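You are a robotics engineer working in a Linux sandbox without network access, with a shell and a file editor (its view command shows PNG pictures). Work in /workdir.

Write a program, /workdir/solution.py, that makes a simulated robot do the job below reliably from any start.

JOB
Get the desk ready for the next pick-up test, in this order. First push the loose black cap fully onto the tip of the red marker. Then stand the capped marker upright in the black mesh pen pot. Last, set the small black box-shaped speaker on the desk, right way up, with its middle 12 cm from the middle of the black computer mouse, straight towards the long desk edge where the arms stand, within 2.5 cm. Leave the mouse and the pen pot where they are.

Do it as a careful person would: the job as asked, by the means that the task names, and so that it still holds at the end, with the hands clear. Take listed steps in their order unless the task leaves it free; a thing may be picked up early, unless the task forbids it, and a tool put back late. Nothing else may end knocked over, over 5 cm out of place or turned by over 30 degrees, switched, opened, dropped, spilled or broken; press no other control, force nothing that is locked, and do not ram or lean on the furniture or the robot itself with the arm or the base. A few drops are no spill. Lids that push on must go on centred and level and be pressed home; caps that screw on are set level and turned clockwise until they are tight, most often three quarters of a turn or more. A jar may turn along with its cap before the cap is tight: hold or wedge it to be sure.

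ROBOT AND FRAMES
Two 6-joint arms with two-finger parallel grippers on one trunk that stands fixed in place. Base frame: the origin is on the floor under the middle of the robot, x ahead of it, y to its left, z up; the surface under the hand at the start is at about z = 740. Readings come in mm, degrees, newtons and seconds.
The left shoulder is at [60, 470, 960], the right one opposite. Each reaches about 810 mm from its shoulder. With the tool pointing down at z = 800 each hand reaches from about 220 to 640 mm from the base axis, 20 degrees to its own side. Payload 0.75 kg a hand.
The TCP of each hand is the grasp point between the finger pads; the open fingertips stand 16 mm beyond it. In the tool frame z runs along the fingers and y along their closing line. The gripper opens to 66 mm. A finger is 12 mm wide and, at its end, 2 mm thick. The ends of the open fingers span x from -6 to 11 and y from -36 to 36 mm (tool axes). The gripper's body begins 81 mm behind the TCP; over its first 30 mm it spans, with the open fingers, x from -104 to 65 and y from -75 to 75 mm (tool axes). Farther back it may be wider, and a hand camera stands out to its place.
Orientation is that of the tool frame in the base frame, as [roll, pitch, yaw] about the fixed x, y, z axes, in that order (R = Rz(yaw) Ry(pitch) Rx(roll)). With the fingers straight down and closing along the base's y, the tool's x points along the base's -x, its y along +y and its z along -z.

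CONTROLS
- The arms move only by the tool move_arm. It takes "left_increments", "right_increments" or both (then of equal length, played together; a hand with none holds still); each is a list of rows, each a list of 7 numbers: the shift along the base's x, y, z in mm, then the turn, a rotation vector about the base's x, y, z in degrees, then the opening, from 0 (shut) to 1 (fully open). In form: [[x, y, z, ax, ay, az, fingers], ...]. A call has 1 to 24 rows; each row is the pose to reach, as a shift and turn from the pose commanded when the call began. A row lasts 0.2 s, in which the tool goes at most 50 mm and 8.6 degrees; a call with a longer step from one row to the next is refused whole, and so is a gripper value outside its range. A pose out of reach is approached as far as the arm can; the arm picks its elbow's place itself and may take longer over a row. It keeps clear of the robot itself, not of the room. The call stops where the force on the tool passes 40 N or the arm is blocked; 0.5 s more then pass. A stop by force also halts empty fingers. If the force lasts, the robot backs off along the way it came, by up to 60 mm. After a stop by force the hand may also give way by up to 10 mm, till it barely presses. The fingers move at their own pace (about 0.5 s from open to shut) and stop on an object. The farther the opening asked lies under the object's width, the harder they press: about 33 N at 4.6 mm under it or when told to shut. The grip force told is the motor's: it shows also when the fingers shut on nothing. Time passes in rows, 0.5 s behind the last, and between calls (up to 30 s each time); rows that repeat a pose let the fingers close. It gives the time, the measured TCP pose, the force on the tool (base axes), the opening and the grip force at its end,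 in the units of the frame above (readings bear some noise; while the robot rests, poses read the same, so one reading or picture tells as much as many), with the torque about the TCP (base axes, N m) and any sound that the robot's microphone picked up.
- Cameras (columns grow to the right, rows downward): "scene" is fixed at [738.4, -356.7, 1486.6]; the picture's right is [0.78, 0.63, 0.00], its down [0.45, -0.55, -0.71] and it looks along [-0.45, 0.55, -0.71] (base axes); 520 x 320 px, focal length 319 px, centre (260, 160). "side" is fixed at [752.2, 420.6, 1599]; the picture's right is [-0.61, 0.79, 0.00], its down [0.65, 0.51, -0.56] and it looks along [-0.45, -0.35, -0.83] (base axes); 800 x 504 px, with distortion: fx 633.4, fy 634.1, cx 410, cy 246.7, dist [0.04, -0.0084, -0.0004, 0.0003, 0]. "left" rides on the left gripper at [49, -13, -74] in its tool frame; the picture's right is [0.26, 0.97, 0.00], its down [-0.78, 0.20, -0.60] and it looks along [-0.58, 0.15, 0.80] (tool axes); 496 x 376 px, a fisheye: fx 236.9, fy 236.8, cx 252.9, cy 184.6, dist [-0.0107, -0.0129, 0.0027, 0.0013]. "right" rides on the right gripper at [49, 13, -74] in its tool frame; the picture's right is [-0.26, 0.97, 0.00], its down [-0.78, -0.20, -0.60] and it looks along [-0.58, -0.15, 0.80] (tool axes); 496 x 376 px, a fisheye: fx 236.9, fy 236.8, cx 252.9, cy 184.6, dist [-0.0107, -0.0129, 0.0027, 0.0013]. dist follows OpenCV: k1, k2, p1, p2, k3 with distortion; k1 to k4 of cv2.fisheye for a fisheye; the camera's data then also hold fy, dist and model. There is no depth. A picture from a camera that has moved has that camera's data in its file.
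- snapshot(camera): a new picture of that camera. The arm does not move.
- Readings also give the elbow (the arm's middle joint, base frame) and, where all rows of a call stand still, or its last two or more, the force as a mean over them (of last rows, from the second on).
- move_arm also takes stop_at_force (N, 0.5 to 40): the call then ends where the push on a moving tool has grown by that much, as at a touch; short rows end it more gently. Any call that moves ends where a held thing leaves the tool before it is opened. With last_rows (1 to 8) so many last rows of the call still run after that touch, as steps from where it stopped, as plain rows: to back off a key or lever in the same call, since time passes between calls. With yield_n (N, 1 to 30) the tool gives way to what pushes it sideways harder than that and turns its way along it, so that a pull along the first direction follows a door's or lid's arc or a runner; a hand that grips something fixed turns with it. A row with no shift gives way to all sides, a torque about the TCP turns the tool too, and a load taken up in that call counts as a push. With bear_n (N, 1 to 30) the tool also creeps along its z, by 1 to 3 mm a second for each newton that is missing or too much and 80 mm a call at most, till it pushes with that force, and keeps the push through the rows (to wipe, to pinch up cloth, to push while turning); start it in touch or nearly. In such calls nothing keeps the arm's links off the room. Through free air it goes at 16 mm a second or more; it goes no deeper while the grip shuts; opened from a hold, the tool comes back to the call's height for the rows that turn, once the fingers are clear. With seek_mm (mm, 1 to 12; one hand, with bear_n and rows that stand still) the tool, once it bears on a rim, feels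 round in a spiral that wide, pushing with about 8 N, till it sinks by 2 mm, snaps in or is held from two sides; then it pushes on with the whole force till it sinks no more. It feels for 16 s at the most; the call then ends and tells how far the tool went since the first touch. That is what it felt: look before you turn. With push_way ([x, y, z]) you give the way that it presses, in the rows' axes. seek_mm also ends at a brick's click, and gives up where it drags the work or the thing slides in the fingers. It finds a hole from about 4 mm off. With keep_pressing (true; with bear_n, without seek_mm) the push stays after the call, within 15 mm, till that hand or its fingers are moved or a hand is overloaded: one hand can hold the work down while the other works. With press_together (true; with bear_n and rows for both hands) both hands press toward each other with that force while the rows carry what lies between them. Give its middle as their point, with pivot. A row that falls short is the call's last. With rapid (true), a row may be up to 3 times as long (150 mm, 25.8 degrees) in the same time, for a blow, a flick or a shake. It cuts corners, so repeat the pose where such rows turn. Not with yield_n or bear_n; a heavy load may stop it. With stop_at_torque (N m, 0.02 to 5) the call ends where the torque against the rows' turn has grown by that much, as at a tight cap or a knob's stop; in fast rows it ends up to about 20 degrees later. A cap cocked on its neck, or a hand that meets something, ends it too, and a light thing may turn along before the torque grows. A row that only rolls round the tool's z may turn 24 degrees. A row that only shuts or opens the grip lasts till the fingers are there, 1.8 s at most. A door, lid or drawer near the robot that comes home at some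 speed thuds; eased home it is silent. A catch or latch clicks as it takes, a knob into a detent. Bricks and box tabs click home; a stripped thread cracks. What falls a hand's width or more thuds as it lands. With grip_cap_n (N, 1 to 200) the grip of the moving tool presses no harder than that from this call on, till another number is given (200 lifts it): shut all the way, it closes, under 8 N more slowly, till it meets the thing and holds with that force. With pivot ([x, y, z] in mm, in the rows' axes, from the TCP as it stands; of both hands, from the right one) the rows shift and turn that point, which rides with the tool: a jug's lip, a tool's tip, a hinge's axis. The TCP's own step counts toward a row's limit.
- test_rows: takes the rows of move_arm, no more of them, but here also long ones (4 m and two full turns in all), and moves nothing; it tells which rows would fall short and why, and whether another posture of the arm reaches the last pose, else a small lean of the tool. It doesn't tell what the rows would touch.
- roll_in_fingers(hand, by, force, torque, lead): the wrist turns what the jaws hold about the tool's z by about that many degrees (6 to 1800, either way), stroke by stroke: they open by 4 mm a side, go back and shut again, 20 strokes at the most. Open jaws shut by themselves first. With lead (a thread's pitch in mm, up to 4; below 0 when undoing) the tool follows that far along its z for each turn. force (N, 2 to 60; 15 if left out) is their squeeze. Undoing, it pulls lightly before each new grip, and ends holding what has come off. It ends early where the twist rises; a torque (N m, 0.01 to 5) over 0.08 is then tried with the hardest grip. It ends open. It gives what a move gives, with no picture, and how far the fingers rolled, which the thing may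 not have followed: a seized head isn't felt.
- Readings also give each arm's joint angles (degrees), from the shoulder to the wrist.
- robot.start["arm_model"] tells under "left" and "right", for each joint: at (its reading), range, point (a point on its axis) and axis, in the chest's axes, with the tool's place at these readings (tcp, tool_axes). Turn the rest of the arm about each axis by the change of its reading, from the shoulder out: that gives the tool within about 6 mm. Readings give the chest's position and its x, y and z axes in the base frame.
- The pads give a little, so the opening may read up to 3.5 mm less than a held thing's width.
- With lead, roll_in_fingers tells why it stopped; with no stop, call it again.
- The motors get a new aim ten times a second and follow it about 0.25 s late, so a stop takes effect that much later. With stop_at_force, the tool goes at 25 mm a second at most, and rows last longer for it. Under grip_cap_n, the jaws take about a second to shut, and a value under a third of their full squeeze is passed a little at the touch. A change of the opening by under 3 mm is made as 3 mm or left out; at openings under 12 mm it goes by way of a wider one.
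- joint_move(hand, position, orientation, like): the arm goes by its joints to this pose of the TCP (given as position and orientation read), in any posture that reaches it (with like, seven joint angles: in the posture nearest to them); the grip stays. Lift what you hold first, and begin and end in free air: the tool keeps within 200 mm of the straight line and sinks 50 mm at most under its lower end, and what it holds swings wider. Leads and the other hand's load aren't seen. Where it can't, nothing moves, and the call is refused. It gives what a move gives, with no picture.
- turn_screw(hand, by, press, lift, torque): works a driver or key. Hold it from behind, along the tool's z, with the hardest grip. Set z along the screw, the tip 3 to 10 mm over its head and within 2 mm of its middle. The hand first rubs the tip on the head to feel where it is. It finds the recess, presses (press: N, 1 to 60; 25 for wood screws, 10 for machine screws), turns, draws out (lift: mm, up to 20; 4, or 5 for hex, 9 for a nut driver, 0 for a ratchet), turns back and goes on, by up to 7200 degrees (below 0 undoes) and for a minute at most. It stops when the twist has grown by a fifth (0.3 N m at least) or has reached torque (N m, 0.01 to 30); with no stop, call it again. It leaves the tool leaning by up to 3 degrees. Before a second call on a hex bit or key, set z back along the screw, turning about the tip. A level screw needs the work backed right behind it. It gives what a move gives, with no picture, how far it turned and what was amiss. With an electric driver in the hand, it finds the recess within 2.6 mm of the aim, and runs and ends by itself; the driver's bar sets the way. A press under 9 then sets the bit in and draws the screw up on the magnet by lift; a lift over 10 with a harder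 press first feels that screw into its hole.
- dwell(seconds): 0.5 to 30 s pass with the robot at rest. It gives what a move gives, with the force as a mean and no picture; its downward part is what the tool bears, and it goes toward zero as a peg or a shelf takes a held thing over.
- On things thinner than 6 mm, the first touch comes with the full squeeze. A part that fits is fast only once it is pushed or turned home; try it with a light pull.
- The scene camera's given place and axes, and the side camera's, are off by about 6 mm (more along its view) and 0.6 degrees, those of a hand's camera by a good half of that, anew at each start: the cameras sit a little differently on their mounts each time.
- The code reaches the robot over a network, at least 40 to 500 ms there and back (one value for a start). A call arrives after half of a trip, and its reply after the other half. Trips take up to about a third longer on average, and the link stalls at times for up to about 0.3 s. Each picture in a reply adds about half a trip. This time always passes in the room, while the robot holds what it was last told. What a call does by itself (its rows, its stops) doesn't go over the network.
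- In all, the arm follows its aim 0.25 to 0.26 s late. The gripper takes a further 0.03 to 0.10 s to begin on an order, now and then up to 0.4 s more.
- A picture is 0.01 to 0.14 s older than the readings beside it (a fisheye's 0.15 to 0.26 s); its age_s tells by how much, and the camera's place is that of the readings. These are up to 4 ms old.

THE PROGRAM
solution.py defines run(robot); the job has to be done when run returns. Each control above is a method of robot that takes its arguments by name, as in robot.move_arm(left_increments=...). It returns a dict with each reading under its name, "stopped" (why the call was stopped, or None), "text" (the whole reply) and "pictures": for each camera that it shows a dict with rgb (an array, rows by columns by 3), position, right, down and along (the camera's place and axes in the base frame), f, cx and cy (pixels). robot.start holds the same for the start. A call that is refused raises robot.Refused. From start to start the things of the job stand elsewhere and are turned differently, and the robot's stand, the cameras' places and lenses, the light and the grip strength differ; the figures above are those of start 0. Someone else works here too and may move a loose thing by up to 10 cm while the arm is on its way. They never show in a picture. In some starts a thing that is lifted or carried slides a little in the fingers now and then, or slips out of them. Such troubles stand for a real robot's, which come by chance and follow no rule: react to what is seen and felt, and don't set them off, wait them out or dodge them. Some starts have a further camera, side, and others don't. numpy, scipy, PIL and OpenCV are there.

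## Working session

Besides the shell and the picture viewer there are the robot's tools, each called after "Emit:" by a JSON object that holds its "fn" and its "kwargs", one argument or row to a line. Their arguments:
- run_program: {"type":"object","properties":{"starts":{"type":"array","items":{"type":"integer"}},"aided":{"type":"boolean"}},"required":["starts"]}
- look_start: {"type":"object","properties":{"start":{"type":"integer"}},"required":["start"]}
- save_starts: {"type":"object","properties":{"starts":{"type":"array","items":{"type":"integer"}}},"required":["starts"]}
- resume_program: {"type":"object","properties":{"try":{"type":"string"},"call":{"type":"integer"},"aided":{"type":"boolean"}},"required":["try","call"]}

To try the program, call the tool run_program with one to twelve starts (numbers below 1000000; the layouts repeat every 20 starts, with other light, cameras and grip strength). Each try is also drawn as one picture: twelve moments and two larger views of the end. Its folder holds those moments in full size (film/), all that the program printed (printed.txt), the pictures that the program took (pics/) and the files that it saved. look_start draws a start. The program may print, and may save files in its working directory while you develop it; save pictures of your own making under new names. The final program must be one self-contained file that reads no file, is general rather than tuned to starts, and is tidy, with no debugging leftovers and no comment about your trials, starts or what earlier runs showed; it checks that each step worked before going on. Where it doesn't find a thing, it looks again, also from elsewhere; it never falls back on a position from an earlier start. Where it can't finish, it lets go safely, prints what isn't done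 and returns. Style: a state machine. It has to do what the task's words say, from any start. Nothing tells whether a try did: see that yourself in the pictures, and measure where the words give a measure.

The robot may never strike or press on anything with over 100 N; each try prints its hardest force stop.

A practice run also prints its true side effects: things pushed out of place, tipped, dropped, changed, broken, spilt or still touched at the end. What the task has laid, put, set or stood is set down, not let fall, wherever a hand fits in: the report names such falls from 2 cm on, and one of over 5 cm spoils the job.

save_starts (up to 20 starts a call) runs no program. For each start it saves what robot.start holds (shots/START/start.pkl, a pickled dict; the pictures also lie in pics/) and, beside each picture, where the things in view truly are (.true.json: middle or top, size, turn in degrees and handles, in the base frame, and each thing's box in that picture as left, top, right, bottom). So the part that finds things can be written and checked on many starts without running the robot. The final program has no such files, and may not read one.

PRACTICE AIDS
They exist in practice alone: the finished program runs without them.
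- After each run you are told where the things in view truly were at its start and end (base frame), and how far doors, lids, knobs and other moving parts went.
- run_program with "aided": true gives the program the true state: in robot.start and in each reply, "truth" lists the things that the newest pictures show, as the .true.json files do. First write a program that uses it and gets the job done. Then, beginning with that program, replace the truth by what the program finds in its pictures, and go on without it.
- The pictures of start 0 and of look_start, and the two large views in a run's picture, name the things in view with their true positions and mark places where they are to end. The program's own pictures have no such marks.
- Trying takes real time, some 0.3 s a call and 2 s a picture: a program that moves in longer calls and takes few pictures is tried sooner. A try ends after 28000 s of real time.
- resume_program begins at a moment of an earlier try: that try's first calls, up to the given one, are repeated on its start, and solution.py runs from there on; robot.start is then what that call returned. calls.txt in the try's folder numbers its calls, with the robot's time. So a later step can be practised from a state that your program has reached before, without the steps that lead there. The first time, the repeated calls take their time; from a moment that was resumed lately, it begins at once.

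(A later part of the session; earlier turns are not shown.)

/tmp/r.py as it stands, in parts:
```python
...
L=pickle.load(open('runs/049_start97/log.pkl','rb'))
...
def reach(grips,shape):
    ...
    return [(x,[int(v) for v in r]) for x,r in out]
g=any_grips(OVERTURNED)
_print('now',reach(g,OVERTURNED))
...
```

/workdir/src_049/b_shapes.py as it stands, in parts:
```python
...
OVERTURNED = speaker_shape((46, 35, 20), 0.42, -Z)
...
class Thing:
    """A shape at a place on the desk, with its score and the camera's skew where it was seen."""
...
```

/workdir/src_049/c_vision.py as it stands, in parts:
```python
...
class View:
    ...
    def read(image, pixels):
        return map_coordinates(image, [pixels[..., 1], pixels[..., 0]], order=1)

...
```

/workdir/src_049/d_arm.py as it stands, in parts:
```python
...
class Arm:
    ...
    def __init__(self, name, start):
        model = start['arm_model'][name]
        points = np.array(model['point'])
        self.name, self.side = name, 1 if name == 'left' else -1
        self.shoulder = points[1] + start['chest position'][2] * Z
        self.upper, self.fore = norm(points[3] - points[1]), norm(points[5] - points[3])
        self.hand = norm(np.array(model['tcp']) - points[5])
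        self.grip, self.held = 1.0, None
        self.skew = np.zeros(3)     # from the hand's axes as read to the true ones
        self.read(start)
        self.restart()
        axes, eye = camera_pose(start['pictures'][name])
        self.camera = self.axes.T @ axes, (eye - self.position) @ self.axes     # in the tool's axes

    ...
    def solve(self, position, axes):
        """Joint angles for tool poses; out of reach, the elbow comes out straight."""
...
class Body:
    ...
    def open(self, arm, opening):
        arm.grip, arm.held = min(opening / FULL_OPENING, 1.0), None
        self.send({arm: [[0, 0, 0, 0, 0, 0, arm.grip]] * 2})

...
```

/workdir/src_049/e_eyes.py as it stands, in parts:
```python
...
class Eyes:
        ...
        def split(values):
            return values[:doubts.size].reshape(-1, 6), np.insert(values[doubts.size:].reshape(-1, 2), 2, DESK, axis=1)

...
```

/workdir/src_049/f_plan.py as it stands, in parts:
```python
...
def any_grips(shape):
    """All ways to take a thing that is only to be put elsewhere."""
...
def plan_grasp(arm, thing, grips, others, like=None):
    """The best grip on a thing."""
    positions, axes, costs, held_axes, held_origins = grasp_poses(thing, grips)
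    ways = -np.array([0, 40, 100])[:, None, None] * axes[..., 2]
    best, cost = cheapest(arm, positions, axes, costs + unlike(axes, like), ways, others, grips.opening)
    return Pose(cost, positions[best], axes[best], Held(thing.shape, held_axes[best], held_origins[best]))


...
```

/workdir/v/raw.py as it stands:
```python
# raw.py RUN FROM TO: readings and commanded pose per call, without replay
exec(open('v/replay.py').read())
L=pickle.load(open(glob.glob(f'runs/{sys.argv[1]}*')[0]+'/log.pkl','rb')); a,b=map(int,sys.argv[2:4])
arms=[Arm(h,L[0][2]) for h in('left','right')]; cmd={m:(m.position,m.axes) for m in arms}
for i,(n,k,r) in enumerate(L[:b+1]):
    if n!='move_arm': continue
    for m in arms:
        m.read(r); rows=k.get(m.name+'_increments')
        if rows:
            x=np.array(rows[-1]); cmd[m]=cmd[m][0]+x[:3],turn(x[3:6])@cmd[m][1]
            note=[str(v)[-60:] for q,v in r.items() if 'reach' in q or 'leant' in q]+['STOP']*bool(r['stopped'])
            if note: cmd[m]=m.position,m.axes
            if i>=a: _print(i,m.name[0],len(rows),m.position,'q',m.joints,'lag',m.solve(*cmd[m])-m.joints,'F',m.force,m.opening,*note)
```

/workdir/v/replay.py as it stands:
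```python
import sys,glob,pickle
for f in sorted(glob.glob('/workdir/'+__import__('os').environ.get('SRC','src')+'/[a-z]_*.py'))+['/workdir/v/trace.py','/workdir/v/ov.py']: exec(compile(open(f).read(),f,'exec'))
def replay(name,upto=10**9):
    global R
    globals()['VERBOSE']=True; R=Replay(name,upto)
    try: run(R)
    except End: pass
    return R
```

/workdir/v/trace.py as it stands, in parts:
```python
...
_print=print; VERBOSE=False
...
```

```bash
cd /workdir && cat > /tmp/r2.py <<'E'
src=open('/tmp/r.py').read().split("g=any_grips")[0]; exec(src)
g=any_grips(OVERTURNED)
t=Thing(OVERTURNED,np.array([634,-14,740.]),-66)
for off in (-9,0,9):
  for pit in ((-43,-48),(-43,-48,-52,-56)):
    gg=replace(g,pitches=pit,twists=(0,-15,15,-28,28),rolls=(0,-7,7,-15,15),offset=off)
    _print(off,pit,reach(gg,OVERTURNED))
    for a in arms:
        p=plan_grasp(a,t,gg,[mouse])
        if np.isfinite(p.cost): _print('   ',a.name,p.cost,a.solve(p.position,p.axes),p.position,p.axes[:,2]*10,p.axes[:,1]*10)
for h in ('left','right'): _print([ (round(a),b) for a,b in zip(L[0][2]['arm_model'][h]['at'],L[0][2]['arm_model'][h]['range'])])
E
python3 /tmp/r2.py
```

```text
[ 60.  470.  959.9] 305.83542960226174 300.0079998933362 199.7177508385271
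-9 (-43, -48) [(620, [12, 12, 12]), (640, [0, 12, 12]), (660, [0, 0, 12]), (680, [0, 0, 12]), (700, [0, 0, 0])]
-9 (-43, -48, -52, -56) [(620, [12, 12, 12]), (640, [0, 12, 12]), (660, [0, 0, 12]), (680, [0, 0, 12]), (700, [0, 0, 0])]
0 (-43, -48) [(620, [12, 12, 12]), (640, [0, 12, 12]), (660, [0, 0, 12]), (680, [0, 0, 12]), (700, [0, 0, 0])]
0 (-43, -48, -52, -56) [(620, [12, 12, 12]), (640, [0, 12, 12]), (660, [0, 0, 12]), (680, [0, 0, 12]), (700, [0, 0, 0])]
9 (-43, -48) [(620, [4, 12, 12]), (640, [0, 2, 12]), (660, [0, 0, 12]), (680, [0, 0, 10]), (700, [0, 0, 0])]
9 (-43, -48, -52, -56) [(620, [12, 12, 12]), (640, [0, 12, 12]), (660, [0, 0, 12]), (680, [0, 0, 12]), (700, [0, 0, 0])]
[(51, [-175.0, 175.0]), (11, [-104.0, 70.0]), (0, [0.0, 0.0]), (83, [2.0, 178.0]), (0, [-175.0, 175.0]), (87, [-105.0, 126.0]), (51, [-175.0, 175.0])]
[(50, [-175.0, 175.0]), (8, [-104.0, 70.0]), (0, [0.0, 0.0]), (70, [2.0, 178.0]), (0, [-175.0, 175.0]), (103, [-105.0, 126.0]), (50, [-175.0, 175.0])]
```

```bash
cd /workdir && sed -n 1,12p runs/049_start113/trace.txt | cut -c1-190; python3 v/raw.py 049_start113 17 34 | cut -c1-170; grep -n "does not get" -B12 runs/049_start116/trace.txt | cut -c1-190
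```

```text
[0 0s]    seen mou [668. -52.] h2 s1.42 e[ 3. -4.] | pot [455. 178.] h0 s0.99 e[ 3. -2.] | spe [677. 127.] h152 s1.61 e[ 3. -3.] | mar [466.  47.] h-0 s1.16 e[ 3. -3.] | cap [552.  26.] h0 s
[0 0s] == take marker right 4.2 (28,) []
[5 11s]    seen mou 1.41 e5 | pot 0.68 e3 | spe 1.58 e5 | mar 1.16 e4 | cap 1.16 e6
[11 26s]    seen mou 0.94 e4 | pot 1.12 e3 | spe 1.59 e4 | mar 1.89 e4 | cap 0.85 e4
[11 26s]    close mar [473.  47.] h2 s0.97 e[10. -3.] z-1 skew [ 0.3 -2.2 -0.3]
[16 38s]    seen mou 0.93 e4 | pot 0.83 e3 | spe 1.59 e4 | mar 1.62 e4 | cap 0.86 e5
[16 38s]    close mar [467.  50.] h2 s0.99 e[ 4. -0.] z-5 skew [ 0.7 -0.4 -0.6]
[26 60s]    touch 5.0 [-5.7, -6.4, 12.8]
[28 63s]    shut right 0.0 24.0
!! fetch_parts: the fingers have not closed properly on the marker
[29 64s] == recover
[30 66s] == survey
17 r 9 [458.   46.6 762.3] q [  57.4   61.1   51.9  -24.    44.2 -108.2] lag [-0.1  0.1  0.8 -0.8 -2.6  0.7] F [3.1, 4.8, 4.6] 30.0
18 r 2 [461.9  43.4 761.7] q [  56.7   61.1   51.7  -22.8   44.4 -109.6] lag [-0.2  0.  -0.1 -0.9 -2.4  1. ] F [-12.9, -19.5, 3.3] 30.0
19 r 2 [462.1  46.3 765.9] q [  57.    61.2   50.8  -23.1   45.  -109.4] lag [ 0.1 -0.1  0.5 -1.3 -2.9  1.4] F [-14.0, -21.3, 4.8] 30.0
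20 r 2 [462.6  45.8 763. ] q [  56.9   61.4   51.1  -23.2   44.4 -109.2] lag [-0.2 -0.2  1.5 -1.3 -2.9  1.4] F [-3.7, -3.7, 4.0] 30.0
21 r 5 [467.6  45.9 759.1] q [  56.5   63.1   48.2  -22.6   46.  -110.4] lag [-0.1  0.   1.3 -1.  -2.8  1.4] F [-12.6, -18.4, 7.7] 29.8
22 r 2 [467.6  46.  759.1] q [  56.5   63.2   48.   -22.4   46.2 -110.4] lag [ 0.2 -0.   1.5 -1.  -3.7  1.7] F [-9.4, -16.4, 8.2] 30.1
23 r 2 [467.2  47.6 759.3] q [  56.6   63.2   48.1  -22.5   45.7 -110.2] lag [ 0.2 -0.   1.4 -0.8 -3.6  1.2] F [-10.3, -16.5, 8.9] 30.3
24 r 2 [466.2  48.5 757.9] q [  56.6   63.3   48.   -22.1   45.6 -110.5] lag [ 0.1 -0.1  1.4 -1.1 -3.4  1.5] F [-6.8, -10.3, 6.7] 19.5
25 r 5 [466.8  51.6 757.8] q [  56.8   63.4   48.2  -23.3   44.4 -109.3] lag [-0.1  0.5  1.  -0.5 -2.7  0.7] F [6.5, 10.6, 8.6] 19.5
26 r 9 [466.3  52.1 757.8] q [  56.8   63.5   48.1  -22.9   44.5 -109.8] lag [-0.3  1.   1.  -0.8 -2.7  1.2] F [-5.7, -6.4, 12.8] 19.3
27 r 2 [468.8  54.3 766.4] q [  56.8   63.7   45.9  -22.3   46.6 -110.2] lag [-0.3 -2.4  2.7 -1.  -4.   1.1] F [-8.0, -12.3, -1.5] 19.3
28 r 6 [468.8  55.2 768.2] q [  56.9   63.7   45.5  -22.2   46.9 -110.1] lag [-0.4 -2.4  3.1 -1.1 -4.3  1. ] F [3.2, 4.9, -2.8] 0.0
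29 r 2 [468.4  56.1 768. ] q [  56.9   63.6   45.7  -22.    46.5 -110.5] lag [-0.4 -2.4  2.9 -1.3 -3.9  1.4] F [11.7, 19.2, -4.0] 30.0
30 r 10 [467.6  51.2 782.7] q [  56.6   61.6   46.6  -21.    48.6 -112.3] lag [-0.1 -3.4  2.  -1.1 -3.4  1.5] F [-1.2, -1.6, -7.4] 30.0
30-[84 169s]    in_fingers [(0.67, array([-1.7,  0.2, -0.2,  2. ,  0.2])), (0.67, array([-1.6,  0.1,  0.3,  2.6,  0.3]))]
31-[88 169s]    seen mou 1.26 e2 | spe 0.38 e3
32-[94 182s]    seen mou 0.78 e4 | spe 1.02 e2 | pot 0.28 e2
33-[101 199s]    seen mou 0.79 e5 | spe 1.01 e6 | pot 0.47 e7
34-[109 211s]    look 0.66 0.72 0.58 0.40 off [ 13.4   8.4 -20.4] t10.0 true d 16 dp [-12.    5.   -4.1] sk [ 1.5 -2.3 -4.7 -0.7  1.5  1.4]
35-[114 218s]    look 0.67 0.73 0.62 0.13 off [16.7 -1.3 -2.8] t2.0 true d 15 dp [-13.    6.9  -4. ] sk [ 2.2 -1.6 -4.7 -0.8  1.9  1.9]
36-[121 224s]    look 0.67 0.73 0.63 0.20 off [10.3 -1.  -0.9] t0.9 true d 10 dp [-14.1   7.4  -3.7] sk [ 2.3 -1.5 -4.6 -0.7  1.9  2.3]
37-[126 229s]    look 0.62 0.72 0.56 0.37 off [ 1.2 -0.7 -0.1] t0.8 true d 1 dp [-13.8   6.9  -3.1] sk [ 2.4 -1.6 -4.8 -0.6  1.7  2.3]
38-[133 236s]    look 0.54 0.73 0.50 0.42 off [-9.3 -1.4  6.5] t7.6 true d -9 dp [-14.1   5.4  -2.3] sk [ 2.  -1.1 -3.9 -0.3  1.4  1.6]
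39-[141 247s]    look 0.52 0.65 0.44 0.35 off [-9.6 -3.4 -4.1] t0.4 true d -8 dp [-14.    5.3  -3.1] sk [ 2.9  0.  -3.6  0.2  1.6  1.9]
40-[149 254s]    look 0.56 0.62 0.45 0.33 off [-7.4 -3.4 -4.6] t6.7 true d -7 dp [-13.7   5.1  -3.8] sk [ 3.  -0.1 -4.2  0.2  1.6  2.5]
41-[155 263s]    look 0.58 0.72 0.62 0.48 off [ -8.4  -7.8 -16.7] t24.6 true d -8 dp [-11.8   9.7  -2.4] sk [ 4.1 -1.6 -6.1 -1.   3.3  3.9]
42:!! cap_marker: the left hand does not get to its place
```

```bash
cd /workdir; ls; wc -l src/*.py; cat mk.sh; diff -r src src_049 && echo same
```

```text
crop.py
dev
keep_031.py
log.pkl
mk.sh
mont.py
pics
runs
shots
solution.py
src
src_027
src_035
src_041
src_042
src_043
src_045
src_048
src_049
start0
tabul.py
trace.txt
v
   72 src/a_head.py
  187 src/b_shapes.py
  203 src/c_vision.py
  373 src/d_arm.py
  194 src/e_eyes.py
  237 src/f_plan.py
  192 src/g_join.py
  437 src/h_job.py
 1895 total
#!/bin/bash
# mk.sh [final]
cd /workdir; cat src/[a-z]_*.py > solution.py; [ "$1" = final ] || cat v/trace.py >> solution.py; python3 -c "import ast;ast.parse(open('solution.py').read())"
same
```

```bash
cd /workdir; cat src/g_join.py
```

```text
# ---------------------------------------------------------------- capping

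class Join:
    """Guides the cap onto the marker, with each hand's camera watching both parts.

    It keeps 19 values with their covariance: how the marker and the cap sit in their fingers (5 each),
    how far the cap's hand is from where it is read (3), and how each hand is skewed (3 each).
    """
    DOUBT = np.r_[Held.DOUBT, Held.DOUBT, [7] * 3, [2.5] * 6]
    DRIFT = np.r_[[0.5, 0.05, 0.3, 0.4, 0.1] * 2, [0.7] * 3, [0.3] * 6]

    def __init__(self, body, eyes, holder, capper):
        self.body, self.eyes, self.hands = body, eyes, (holder, capper)
        self.holds = [holder.held, capper.held]
        self.values, self.spread = np.zeros(19), np.diag(self.DOUBT ** 2)
        body.rest()
        dark = eyes.view(holder.name).maps[BLACK]       # before the cap comes: what might be taken for it
        self.light_behind = cv2.dilate(dark, np.ones((5, 5))) < 0.5

    def hand(self, k, values):
        """True axes and position of the marker's hand (0) or the cap's (1)."""
        arm = self.hands[k]
        return turn(values[..., 13 + 3 * k:16 + 3 * k]) @ arm.axes, arm.position + k * values[..., 10:13]

    def in_fingers(self, k, values):
        return self.holds[k].moved(values[..., 5 * k:5 * k + 5])

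    def part(self, k, values):
        """True axes and origin of the marker (0) or the cap (1)."""
        (axes, position), (held_axes, origin) = self.hand(k, values), self.in_fingers(k, values)
        return axes @ held_axes, position + apply(axes, origin)

    def seen_from(self, k, values, axes, origin):
        """Where a true pose appears to be from one of the hands."""
        hand_axes, position = self.hand(k, values)
        return self.hands[k].carried(inverse(hand_axes) @ axes, apply(inverse(hand_axes), origin - position))

    def offset(self):
        """Where the mouth is from the tip, in the marker's axes."""
        axes, tip = self.part(0, self.values)
        return (self.part(1, self.values)[1] - tip) @ axes

    def tilt(self):
        """The turn that would set the cap along the marker."""
        return np.degrees(np.cross(self.part(0, self.values)[0][:, 0], self.part(1, self.values)[0][:, 0]))

    def sights(self):
        """The marker and the cap from their own hands, then from the other's."""
        gap = self.offset()[0]

        def bare_marker(eye):
            shadow = 7 * max(eye[0] - gap, 0) / norm(eye[1:])
            return only(marker_outline(eye), lambda p: p[:, 0] < max(gap - shadow - 1.5, -100))

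        def bare_cap(eye):
            """Without the part of the mouth's rim that the marker's neck covers."""
            depth = 4 - gap if eye[0] > 0 else -1
            neck = np.interp(depth, [-1, 0, 20], [0, 2.5, 6])
            return only(cap_outline(eye), lambda p: (p[:, 0] < -0.5) | (abs(p @ unit(np.cross(X, eye))) >= neck))

        views = []
        for k, arm in enumerate(self.hands):
            other = self.hands[1 - k]
            centres, radii = other.spheres(loaded=False)
            axes, position = self.hand(1 - k, self.values)
            centres = position + (centres - other.position) @ other.axes @ axes.T
            views.append(self.eyes.view(arm.name, masked=[arm], loaded=False))
            views[k].hide(self.seen_from(k, self.values, axes, centres)[1], radii + 2)
        for_cap = copy(views[0])
        for_cap.open = for_cap.open * self.light_behind
        return [Sight(view, (bare_marker, bare_cap)[part],
                      lambda v, k=k, part=part: self.seen_from(k, v, *self.part(part, v)))
                for view, k, part in ((views[0], 0, 0), (views[1], 1, 1), (views[1], 1, 0), (for_cap, 0, 1))]

    def look(self):
        """Update the values from a picture of each hand's camera; gives how well each sight fits."""
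        self.body.rest()
        sights, reaches = self.sights(), (2.5, 2, 1.5, 1, 0.8)
        best = fit(sights, self.values, self.spread + np.diag(self.DRIFT ** 2), None, reaches)
        scores = np.array([sight.score(best[0], 1.2) for sight in sights])
        for widening in (1, 2.2):
            prior = fresh = self.values, np.diag((self.DOUBT * np.repeat([1, widening, 1], [10, 3, 6])) ** 2)
            for count in (2, 3, 4):
                first = search(sights[:count], fresh[0], fresh[1] + 0.05 * np.diag(self.DOUBT ** 2), 500)
                fresh = fit(sights[:count], *prior, first, reaches)
            fresh_scores = np.array([sight.score(fresh[0], 1.2) for sight in sights])
            if fresh_scores.sum() > scores.sum() + 0.12:
                best, scores = fresh, fresh_scores
            if scores[2] > 0.3:
                break
        self.values, self.spread = best
        return scores

    def aim(self, gap, shift=np.zeros(3)):
        """The pose, as read, in which the cap's hand holds the mouth on the marker's line at a gap."""
        capper, twist = self.hands[1], turn(self.tilt())
        axes, tip = self.part(0, self.values)
        hand_axes, position = self.hand(1, self.values)
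        goal = tip + axes @ (gap * X + shift) - twist @ (self.part(1, self.values)[1] - position)
        return capper.position + goal - position, capper.axes @ hand_axes.T @ twist @ hand_axes

    def move_to(self, gap, within):
        """Move the mouth to a gap and look; gives whether the pictures show the parts well enough for that gap."""
        self.body.reach(self.hands[1], *self.aim(gap), within, 8, self.in_fingers(1, self.values)[1])
        scores = self.look()
        return min(scores[:3]) > 0.22 and (gap > 0 or scores[3] > 0.1)

    def close_in(self, gap, miss, tilt):
        """Move the mouth to a gap, and correct it till the pictures show it that well in line."""
        for attempt in range(5):
            if not self.move_to(gap, max(0.5 * miss, 1.2)):
                raise Trouble('the hand cameras have lost sight of the cap or the marker')
            error = self.offset() - gap * X
            if abs(error[0]) < 3.5 and norm(error[1:]) < miss + 0.4 * attempt and norm(self.tilt()) < tilt + attempt:
                return
        raise Trouble('the cap does not come into line with the marker')

    def squeeze(self, joints, force):
        """Tell both arms as far past these postures as makes them push the parts together with a force."""
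        axes, tip = self.part(0, self.values)
        self.body.command({arm: np.linspace(arm.command, q + arm.sag + arm.lean_for(way * force * axes[:, 0], tip), 5)
                           [[1, 2, 3, 4, 4]] for arm, q, way in zip(self.hands, joints, (1, -1))})

    def stroke(self, gaps, shift=np.zeros(3)):
        """Move the cap along the marker's line, with shoulder and elbow at rest, which would stick and jerk."""
        capper, mouth = self.hands[1], self.in_fingers(1, self.values)[1]
        capper.slack[1:3] *= 0.3
        self.body.follow(capper, [capper.solve_lightly(*self.aim(gap, shift), mouth) for gap in gaps], free=False)

    def slide_on(self, random):
        """Bring the cap over the tip, and dab lightly here and there till it passes the step on the marker's neck."""
        if not any(self.move_to(gap, 3) for gap in (24, 12, 1)):
            raise Trouble('the hand cameras do not show both the cap and the marker')
        if norm(self.offset()[1:]) > 0.5 * self.offset()[0]:
            self.close_in(18, 6, 6)
        for stage in ((11, 3, 4), (2, 1.8, 3)):
            self.close_in(*stage)
        for _ in range(8):
            self.close_in(-8, 1.8, 2.5)
            shift = np.zeros(3)
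            for attempt in range(4):
                trial = np.append(0, random.normal(0, 0.4 if attempt else 0, 2))
                self.stroke((-7, -7, -7, -9, -11, -13, -15, -17, -19), shift + trial)
                if self.offset()[0] < -16.5:
                    self.stroke((-21, -24, -27), shift)
                    if self.offset()[0] < -21:
                        return
                if norm(self.tilt()) > 5 or norm(self.offset()[1:]) > 4:
                    break
                shift[1:] -= 0.3 * (self.offset() - trial)[1:]
            self.stroke((-12, -7, -7))
        raise Trouble('the cap catches on the marker')

    def press(self):
        """Push the cap home, harder and harder till it snaps on."""
        holder, capper = self.hands
        joints = holder.joints, capper.solve(*self.aim(-CAP_DEPTH))
        self.body.heard = ''
        for force in (5, 12, 18, 23, 27, 31, 35):
            self.squeeze(joints, force)
            if 'snap' in self.body.heard or self.offset()[0] < -3 - CAP_DEPTH or norm(self.offset()[1:]) > 6:
                break
        joints = holder.joints, capper.joints
        self.squeeze(joints, 8)
        self.squeeze(joints, 0)
        self.spread = self.spread + np.diag((3 * self.DRIFT) ** 2)
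        self.look()
        short = self.offset() + CAP_DEPTH * X
        if short[0] > (4 if 'snap' in self.body.heard else 0.5) or norm(short[1:]) > 4:
            raise Trouble('the cap has not gone home')

    def catch(self):
        """Take hold again of a cap that has slipped out of the fingers and hangs on the tip."""
        capper, gap, axes = self.hands[1], self.offset()[0], self.holds[1].axes
        self.holds[1] = Held(CAP, axes, PINCH + 0.6 * CAP_LENGTH * axes[:, 0])
        self.values[5:10] = 0
        self.body.open(capper, 30)
        self.body.reach(capper, *self.aim(gap), step=8)
        self.body.shut(capper)
        if capper.opening > CAP.size[1] - 5:
            capper.held = self.holds[1]

    def draw_apart(self):
        """Draw the cap straight off the tip."""
        holder, capper = self.hands
        if holder.held and not capper.held and self.offset()[0] < -6:
            self.catch()
        if holder.held and capper.held:
            way = max(FIRST_GAP - self.offset()[0], 0) * self.part(0, self.values)[0][:, 0]
            self.body.glide(capper, capper.position + way, capper.axes, step=10)
```

```bash
cd /workdir; cat src/d_arm.py
```

```text
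# ---------------------------------------------------------------- arms

FULL_OPENING = 66.0
PLATFORM_EDGE, PLATFORM_TOP = 190.0, 860.0
PAD = np.array([2.5, 0, 0])     # middle line of the finger pads, in the tool's axes
PINCH = PAD + 10 * Z            # the point about which a held thing swings
FINGERTIP = 16.4
HAND_CAMERA = np.array([49.0, 0, -74])
FIRST_GAP = 30.0                # between the tip and the cap where the hands meet


def finger_spheres():
    """Spheres (x, y, z, radius) that fill one finger; y counts from its pad."""
    spheres = []
    for z in (14, 9, 3, -4, -12, -21, -31, -42, -54, -66):
        low, high = -2.3 - 0.3 * (17 - z), 7.4 + 0.2 * (17 - z)
        thickness = min(1.5 + (0.42 if z > -25 else 0.66) * (17 - z), 44)
        radius = np.clip(thickness / 2, 2.5, 12)
        for x in np.linspace(low + radius, high - radius, 3 if z > 0 else 2):
            spheres += [(x, y, z, radius) for y in {radius, max(radius, thickness - radius)}]
    return np.array(spheres)


FINGER_SPHERES = finger_spheres()
HAND_SPHERES = np.array(
    [(x, y, -95, 22) for x in (-5, 15) for y in (-56, -28, 0, 28, 56)]
    + [(-80, 0, -108, 30), (-42, 0, -120, 20), (52, -14, -82, 19), (52, 14, -82, 19), (45, 0, -108, 22),
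       (0, 0, -135, 36), (0, 0, -170, 38), (0, 0, -205, 40)], float)


class Trouble(Exception):
    """A step did not go as planned; the desk has to be looked at again."""


@dataclass(eq=False)
class Held:
    """A thing in the fingers: the axes and origin of its outline, in the tool's axes."""
    shape: Shape
    axes: np.ndarray
    origin: np.ndarray
    as_taken: 'Held' = None
    DOUBT = np.array([4, 0.6, 2.5, 5, 0.8])    # of the values that `moved` takes

    def moved(self, values):
        """Axes and origin after a shift (3 values) and a turn (2) between the pads, which close along y."""
        ways = self.axes.T if abs(self.axes[1, 1]) > 0.5 else self.axes.T[[1, 0, 2]]
        twist = turn(values[..., 3:5] @ ways[1:])
        return twist @ self.axes, PINCH + apply(twist, self.origin - PINCH) + values[..., :3] @ ways

    def tool_pose(self, axes, origin):
        """Where the tool is when the thing has a pose."""
        axes = axes @ self.axes.T
        return origin - axes @ self.origin, axes

    def fit_for_capping(self):
        """Whether the marker or the cap still points out of the fingers, and is held at a good place."""
        behind = (self.origin - PAD - 12 * Z) @ self.axes[:, 0]
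        least, most = (CAP_DEPTH + 6, 75) if self.shape is MARKER else (18, CAP_LENGTH - 3)
        return least < behind < most and self.axes[2, 0] > 0.2

    def spheres(self):
        if self.shape.name == 'speaker':
            centres, radius = grid([-0.5, 0.5], [-0.5, 0.5], [0, 1]) * np.subtract(self.shape.size, 20) + 10 * Z, 12
        else:
            front = CAP_LENGTH - CAP_DEPTH if self.shape is CAPPED else 0
            back = CAP_LENGTH if self.shape.name == 'cap' else MARKER_LENGTH
            centres, radius = grid(np.linspace(front - 5, 5 - back, int(back / 8)), [0], [0]), 7
        return np.insert(centres @ self.axes.T + self.origin, 3, radius, axis=1)


class Arm:
    """One arm: its kinematics, its latest readings and what it was last told."""
    SLACK = np.array([0.15, 1.0, 0.42, 0.15, 0.18, 0.1])    # what friction holds back of each joint's command
    STIFFNESS = np.array([175, 180, 380, 68, 110, 30])      # N m per radian
    LIGHT = [0, 3, 4, 5]    # the joints of least friction
    ELBOW_OFFSET = 11.3
    STRETCHED = 64      # elbow reading under which the arm is nearly straight

    def __init__(self, name, start):
        model = start['arm_model'][name]
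        points = np.array(model['point'])
        self.name, self.side = name, 1 if name == 'left' else -1
        self.shoulder = points[1] + start['chest position'][2] * Z
        self.upper, self.fore = norm(points[3] - points[1]), norm(points[5] - points[3])
        self.hand = norm(np.array(model['tcp']) - points[5])
        self.grip, self.held = 1.0, None
        self.skew = np.zeros(3)     # from the hand's axes as read to the true ones
        self.read(start)
        self.restart()
        axes, eye = camera_pose(start['pictures'][name])
        self.camera = self.axes.T @ axes, (eye - self.position) @ self.axes     # in the tool's axes

    def read(self, reply):
        self.position = np.array(reply[self.name + '_position'], float)
        self.axes = Rotation.from_euler('xyz', reply[self.name + '_orientation'], degrees=True).as_matrix()
        self.opening, self.force = reply[self.name + '_opening'], reply[self.name + '_wrist_force']
        self.joints = self.solve(self.position, self.axes)

    def restart(self):
        """Take the measured pose as the commanded one."""
        self.command, self.sag, self.slack = self.joints, np.zeros(6), np.zeros(6)

    def links(self, joints):
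        """Elbow, wrist, TCP and tool axes."""
        q = np.moveaxis(joints, -1, 0)
        swing = about(Z, q[0])
        forearm = swing @ about(Y, q[1] + q[2])
        axes = forearm @ about(Z, q[3]) @ about(Y, q[4]) @ about(Z, q[5])
        elbow = self.shoulder + self.upper * (swing @ about(Y, q[1] + self.ELBOW_OFFSET))[..., 2]
        wrist = elbow + self.fore * forearm[..., 2]
        return elbow, wrist, wrist + self.hand * axes[..., 2], axes

    def solve(self, position, axes):
        """Joint angles for tool poses; out of reach, the elbow comes out straight."""
        x, y, z = np.moveaxis(position - self.hand * axes[..., 2] - self.shoulder, -1, 0)
        bend = np.arccos(np.clip((x * x + y * y + z * z - self.upper ** 2 - self.fore ** 2)
                                 / (2 * self.upper * self.fore), -1, 1))
        lean = np.arctan2(np.hypot(x, y), z) - np.arctan2(self.fore * np.sin(bend),
                                                          self.upper + self.fore * np.cos(bend))
        swing, lean, bend = np.degrees([np.arctan2(y, x), lean, bend])
        m = inverse(about(Z, swing) @ about(Y, lean + bend)) @ axes
        wrist = np.degrees([np.arctan2(m[..., 1, 2], m[..., 0, 2]), np.arccos(np.clip(m[..., 2, 2], -1, 1)),
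                            np.arctan2(m[..., 2, 1], -m[..., 2, 0])])
        return np.stack([swing, lean - self.ELBOW_OFFSET, bend + self.ELBOW_OFFSET, *wrist], -1)

    @staticmethod
    def strain(joints):
        """How awkward postures are: under 1 is easy, infinite is not to be taken."""
        q = np.moveaxis(joints, -1, 0)
        cost = ((np.maximum(70 - q[2], 0) / 15) ** 2 + (np.maximum(q[2] - 130, 0) / 12) ** 2
                + (q[3] / 120) ** 4 + ((q[4] - 70) / 45) ** 4 + (q[5] / 155) ** 6)
        allowed = ((q[1] > -90) & (q[1] < 68) & (q[2] > 30) & (q[2] < 160) & (abs(q[3]) < 160)
                   & (q[4] > 14) & (q[4] < 121) & (abs(q[5]) < 166))
        return np.where(allowed, cost, np.inf)

    def eased(self, path):
        """The path, stepped wherever the shoulder and elbow of a stretched arm would turn against each other.

        Their friction would then read as a force that stops the arm; the one that raises the hand goes first.
        """
        points, nudge = [], np.array([0, 0.05, 0.05, 0, 0, 0])
        for start, end in zip([self.joints, *path], path):
            change = end - start
            if change[1] * change[2] >= 0 or min(start[2], end[2]) > self.STRETCHED:
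                points.append(end)
                continue
            stairs = np.linspace(start, end, int(abs(change[2]) / 4) + 2)
            for a, b in zip(stairs, stairs[1:]):
                top = np.where(nudge, np.minimum(a, b), (a + b) / 2)
                points += [a - nudge, top - 2 * nudge, top - nudge, b]
        return points

    def jacobian(self, point):
        """Shift of a point that rides with the tool (mm), and turn (degrees), per degree of each joint."""
        _, _, positions, axes = self.links(self.joints + 0.01 * np.vstack([np.zeros(6), np.eye(6)]))
        points = positions + apply(axes, (point - positions[0]) @ axes[0])
        return np.hstack([points[1:] - points[0], turn_vector(axes[1:] @ axes[0].T)]).T / 0.01

    def solve_lightly(self, position, axes, lever):
        """Joint angles that take a point of the tool where it is in a near pose, by the light joints alone."""
        weights, joints = np.repeat([1, 0.25], 3), self.joints.copy()
        slopes = self.jacobian(self.position + self.axes @ lever)[:, self.LIGHT] * weights[:, None]
        for _ in range(3):
            _, _, now, now_axes = self.links(joints)
            error = np.append(position - now + (axes - now_axes) @ lever, turn_vector(axes @ now_axes.T))
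            joints[self.LIGHT] += np.linalg.lstsq(slopes, error * weights, rcond=0.003)[0]
        return joints

    def lean_for(self, force, point):
        """How far the joints must be told beyond where they are, to push with a force at a point."""
        torques = np.degrees(self.jacobian(point)[:3]).T @ force / 1000
        return np.degrees(torques / self.STIFFNESS)

    def spheres(self, joints=None, opening=None, loaded=True):
        """Centres and radii of spheres that fill the fingers, the hand, the arm and what it holds."""
        elbow, wrist, position, axes = self.links(self.joints if joints is None else joints)
        finger = FINGER_SPHERES + [0, (self.opening if opening is None else opening) / 2, 0, 0]
        load = [self.held.spheres()] if self.held and loaded else []
        local = np.vstack([finger, finger * [1, -1, 1, 1], *load, HAND_SPHERES])
        steps = np.linspace(0, 1, 7)[1:, None]
        centres = [local[:, :3] @ inverse(axes) + position[..., None, :],
                   wrist[..., None, :] + steps * (elbow - wrist)[..., None, :],
                   elbow[..., None, :] + steps * (self.shoulder - elbow)[..., None, :]]
        return np.concatenate(centres, -2), np.append(local[:, 3], np.full(12, 42))

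    def as_read(self, axes):
        """The axes to be read when the hand truly has the given ones."""
        return turn(-self.skew) @ axes

    def lookout(self, ahead, aside):
        """A pose from which the hand's camera looks down on a point of the desk, `aside` to its own side."""
        target = np.array([ahead, self.side * aside, self.shoulder[2]])
        outward = unit(target - self.shoulder)
        return target - 200 * outward + (DESK + 260 - target[2]) * Z, frame(-outward, np.cross(Z, outward))

    def carried(self, axes, origin):
        """A pose in the tool's axes, in the base frame as read."""
        return self.axes @ axes, self.position + apply(self.axes, origin)


def gap_between(first, second):
    """The least gap between two sets of spheres; of the many small ones, every third is taken."""
    (a, a_radii), (b, b_radii) = [(centres[..., keep, :], radii[keep]) for centres, radii in (first, second)
                                  for keep in [(radii > 15) | (np.arange(len(radii)) % 3 == 0)]]
    return (norm(a[..., :, None, :] - b[..., None, :, :]) - a_radii[:, None] - b_radii).min((-1, -2))


def gap_to_room(spheres, things):
    """The least gap from spheres to the things and the robot's platform, and from the large ones to the desk."""
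    centres, radii = spheres
    platform = np.maximum(centres[..., 0] - PLATFORM_EDGE, centres[..., 2] - PLATFORM_TOP)
    gaps = [platform[..., :-6] - radii[:-6], (centres[..., 2] - DESK - radii)[..., radii > 15]]
    gaps += [thing.distance(centres) - radii for thing in things]
    return np.min([gap.min(-1) for gap in gaps], axis=0)


def crowding(gap):
    """What a gap to the surroundings costs."""
    return np.where(gap > 3, (np.maximum(24 - gap, 0) / 8) ** 2, np.inf)


class Body:
    """Moves the arms, making up for their joints' friction and sag."""
    FIRM_PUSH = 18      # an upward force that the joints' friction does not explain

    def __init__(self, robot):
        self.robot = robot
        self.arms = [Arm(name, robot.start) for name in ('left', 'right')]
        self.heard, self.moves = '', 0

    def other(self, arm):
        return self.arms[arm is self.arms[0]]

    def send(self, rows, ends=None):
        """One call, with the joint commands it ends at; raises Trouble where it is stopped or a held thing is gone."""
        arguments = {arm.name + '_increments': np.asarray(table, float).tolist() for arm, table in rows.items()}
        reply = self.robot.move_arm(**arguments)
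        self.moves += 1
        self.heard += str(reply.get('heard') or '')
        trouble = reply['stopped']
        for arm in self.arms:
            arm.read(reply)
            arm.command = (ends or {}).get(arm, arm.command)
            if arm in rows and reply['stopped']:
                arm.restart()
            elif any(key.startswith(f'{arm.name} hand out of reach') for key in reply):
                arm.command = arm.joints + arm.sag + arm.slack      # the robot has cut the command short
            if arm.held and arm.opening < 0.45 * arm.held.shape.size[1]:
                trouble = f'the {arm.held.shape.name} has slipped out of the {arm.name} hand'
                arm.held = None
        if trouble:
            raise Trouble(trouble)

    def command(self, targets):
        """Send joint commands, one list for each arm and all equally long, in rows short enough."""
        tables = {arm: np.vstack([arm.command, joints]) for arm, joints in targets.items()}
        cuts = 1
        for arm, table in tables.items():
            _, _, positions, axes = arm.links(table)
            cuts = np.maximum(cuts, np.ceil(np.maximum(norm(np.diff(positions, axis=0)) / 44,
                                                       norm(turn_vector(axes[1:] @ inverse(axes[:-1]))) / 7.8)))
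        tables = {arm: np.vstack([np.linspace(a, b, int(cut) + 1)[1:] for a, b, cut in zip(table, table[1:], cuts)])
                  for arm, table in tables.items()}
        for first in range(0, int(cuts.sum()), 24):
            rows, ends = {}, {}
            for arm, table in tables.items():
                _, _, positions, axes = arm.links(np.vstack([arm.command, table[first:first + 24]]))
                rows[arm] = np.insert(np.hstack([positions[1:] - positions[0], turn_vector(axes[1:] @ axes[0].T)]),
                                      6, arm.grip, axis=1)
                ends[arm] = table[first:first + 24][-1]
            self.send(rows, ends)

    def follow(self, arm, path, free=True):
        """Take the joints along a path; in free air, learn from where they end how the arm sags."""
        start, slacks = arm.joints, [arm.slack]
        path = np.vstack([*arm.eased(path), path[-1]])
        for step in np.diff(np.vstack([start, path]), axis=0):
            slacks.append(np.where(abs(step) > 0.02, np.sign(step) * arm.SLACK, slacks[-1]))
        self.command({arm: path + arm.sag + slacks[1:]})
        lag = arm.command - arm.joints
        arm.slack = np.where(abs(arm.joints - start) > 0.12, slacks[-1], np.clip(lag - arm.sag, -arm.SLACK, arm.SLACK))
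        if free and arm.force[2] > self.FIRM_PUSH:
            raise Trouble(f'something is under the {arm.name} hand')
        if free:
            arm.sag = lag - arm.slack

    def glide(self, arm, position, axes, step=25, free=True):
        """Move the tool in a straight line."""
        twist = turn_vector(axes @ arm.axes.T)
        count = int(max(norm(position - arm.position) / step, norm(twist) / 6)) + 1
        parts = np.linspace(0, 1, count + 1)[1:, None]
        path = arm.solve(arm.position + parts * (position - arm.position), turn(parts * twist) @ arm.axes)
        if abs(np.diff(np.vstack([arm.joints, path]), axis=0)).max() > 60:
            raise Trouble(f'the {arm.name} wrist cannot follow a straight move')
        self.follow(arm, path, free)

    def settle(self, arm, position, axes, within, lever=np.zeros(3)):
        """Correct what is left, at a point of the tool, with the joints of least friction if they will do."""
        weights = np.array([1, 1, 1, 0.8, 0.8, 0.8])
        for leeway in (0, 0, 0, 1, 2.5, 3.5, 4.5, 5.5):
            point = arm.position + arm.axes @ lever
            error = np.append(position + axes @ lever - point, turn_vector(axes @ arm.axes.T))
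            if max(norm(error[:3]), norm(error[3:])) < within + leeway:
                return
            slopes = arm.jacobian(point)
            for used in ([0, 3, 4, 5], [0, 2, 3, 4, 5], [0, 1, 2, 3, 4, 5]):
                step = np.zeros(6)
                step[used] = np.linalg.lstsq(slopes[:, used] * weights[:, None], error * weights, rcond=None)[0]
                rest = error - slopes @ step
                if norm(rest[:3]) < 0.6 * within and norm(rest[3:]) < 0.7:
                    break
            if norm(error[:3]) > 30 or abs(step).max() > 15:
                raise Trouble(f'the {arm.name} hand does not get to its place')
            self.follow(arm, [arm.joints + step])

    def reach(self, arm, position, axes, within=1.3, step=25, lever=np.zeros(3)):
        self.glide(arm, position, axes, step)
        self.settle(arm, position, axes, within, lever)

    def travel(self, arm, position, axes, things):
        """Go by the joints to a pose, lifting the hand on the way as far as the things need it."""
        goal = arm.solve(position, axes)
        other = self.other(arm).spheres()
        best = None
        for lift, fold in sorted(grid((0, 4, 8, 13, 20, 32, 45), (0, -12, 15, -25, 30)), key=norm):
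            raised = np.array([0, -lift, fold, 0, 0, 0])
            corners = [arm.joints, arm.joints + raised, goal + raised, goal] if raised.any() else [arm.joints, goal]
            if fold and not all(45 < corner[2] < 150 for corner in corners[1:3]):
                continue
            path = np.vstack([np.linspace(a, b, int(np.max(abs(b - a) / [3, 3, 4, 6, 6, 7])) + 2)[1:]
                              for a, b in zip(corners, corners[1:])])
            spheres = arm.spheres(np.vstack([arm.joints, path]), max(arm.opening, arm.grip * FULL_OPENING))
            gaps = np.min([gap_to_room(spheres, things), gap_between(spheres, other),
                           (spheres[0][..., 2] - spheres[1] - DESK).min(-1)], axis=0)
            steps = np.arange(len(gaps))
            needed = np.minimum(35, np.minimum(gaps[0] + 3 * steps, gaps[-1] + 3 * steps[::-1]) - 4)
            spare = (gaps - needed).min()
            if best is None or spare > best[0]:
                best = spare, path
            if spare >= 0:
                break
        if best[0] < -22:
            raise Trouble(f'there is no free way for the {arm.name} hand')
        self.follow(arm, best[1])

    def touch_down(self, arm, position, axes):
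        """Lower the tool lightly past a pose till the desk bears it; gives the height at which it does.

        Well above the pose, only a large lag or force counts as a touch: a small one may be the joints' friction.
        """
        for depth in np.arange(position[2] - arm.position[2] + 5, 19, 4):
            before = arm.position[2]
            self.glide(arm, position - depth * Z, axes, step=6, free=False)
            above, stalled = arm.position[2] - position[2], before - arm.position[2] < 1.5 or depth > 9
            felt = above < 9 and (arm.force[2] > 6.5 or depth > 5)
            lag = np.clip(6 - depth / 2, 3, 6) if felt else 14
            if stalled and (above + depth > lag or arm.force[2] > self.FIRM_PUSH):
                return arm.position[2]
        raise Trouble(f'the {arm.name} hand has not met the desk')

    def rest(self):
        """Let the joints stop creeping, and read them anew."""
        self.send({arm: [[0, 0, 0, 0, 0, 0, arm.grip]] for arm in self.arms})

    def open(self, arm, opening):
        arm.grip, arm.held = min(opening / FULL_OPENING, 1.0), None
        self.send({arm: [[0, 0, 0, 0, 0, 0, arm.grip]] * 2})

    def shut(self, arm):
        arm.grip = 0.0
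        self.send({arm: np.zeros((6, 7))})
```

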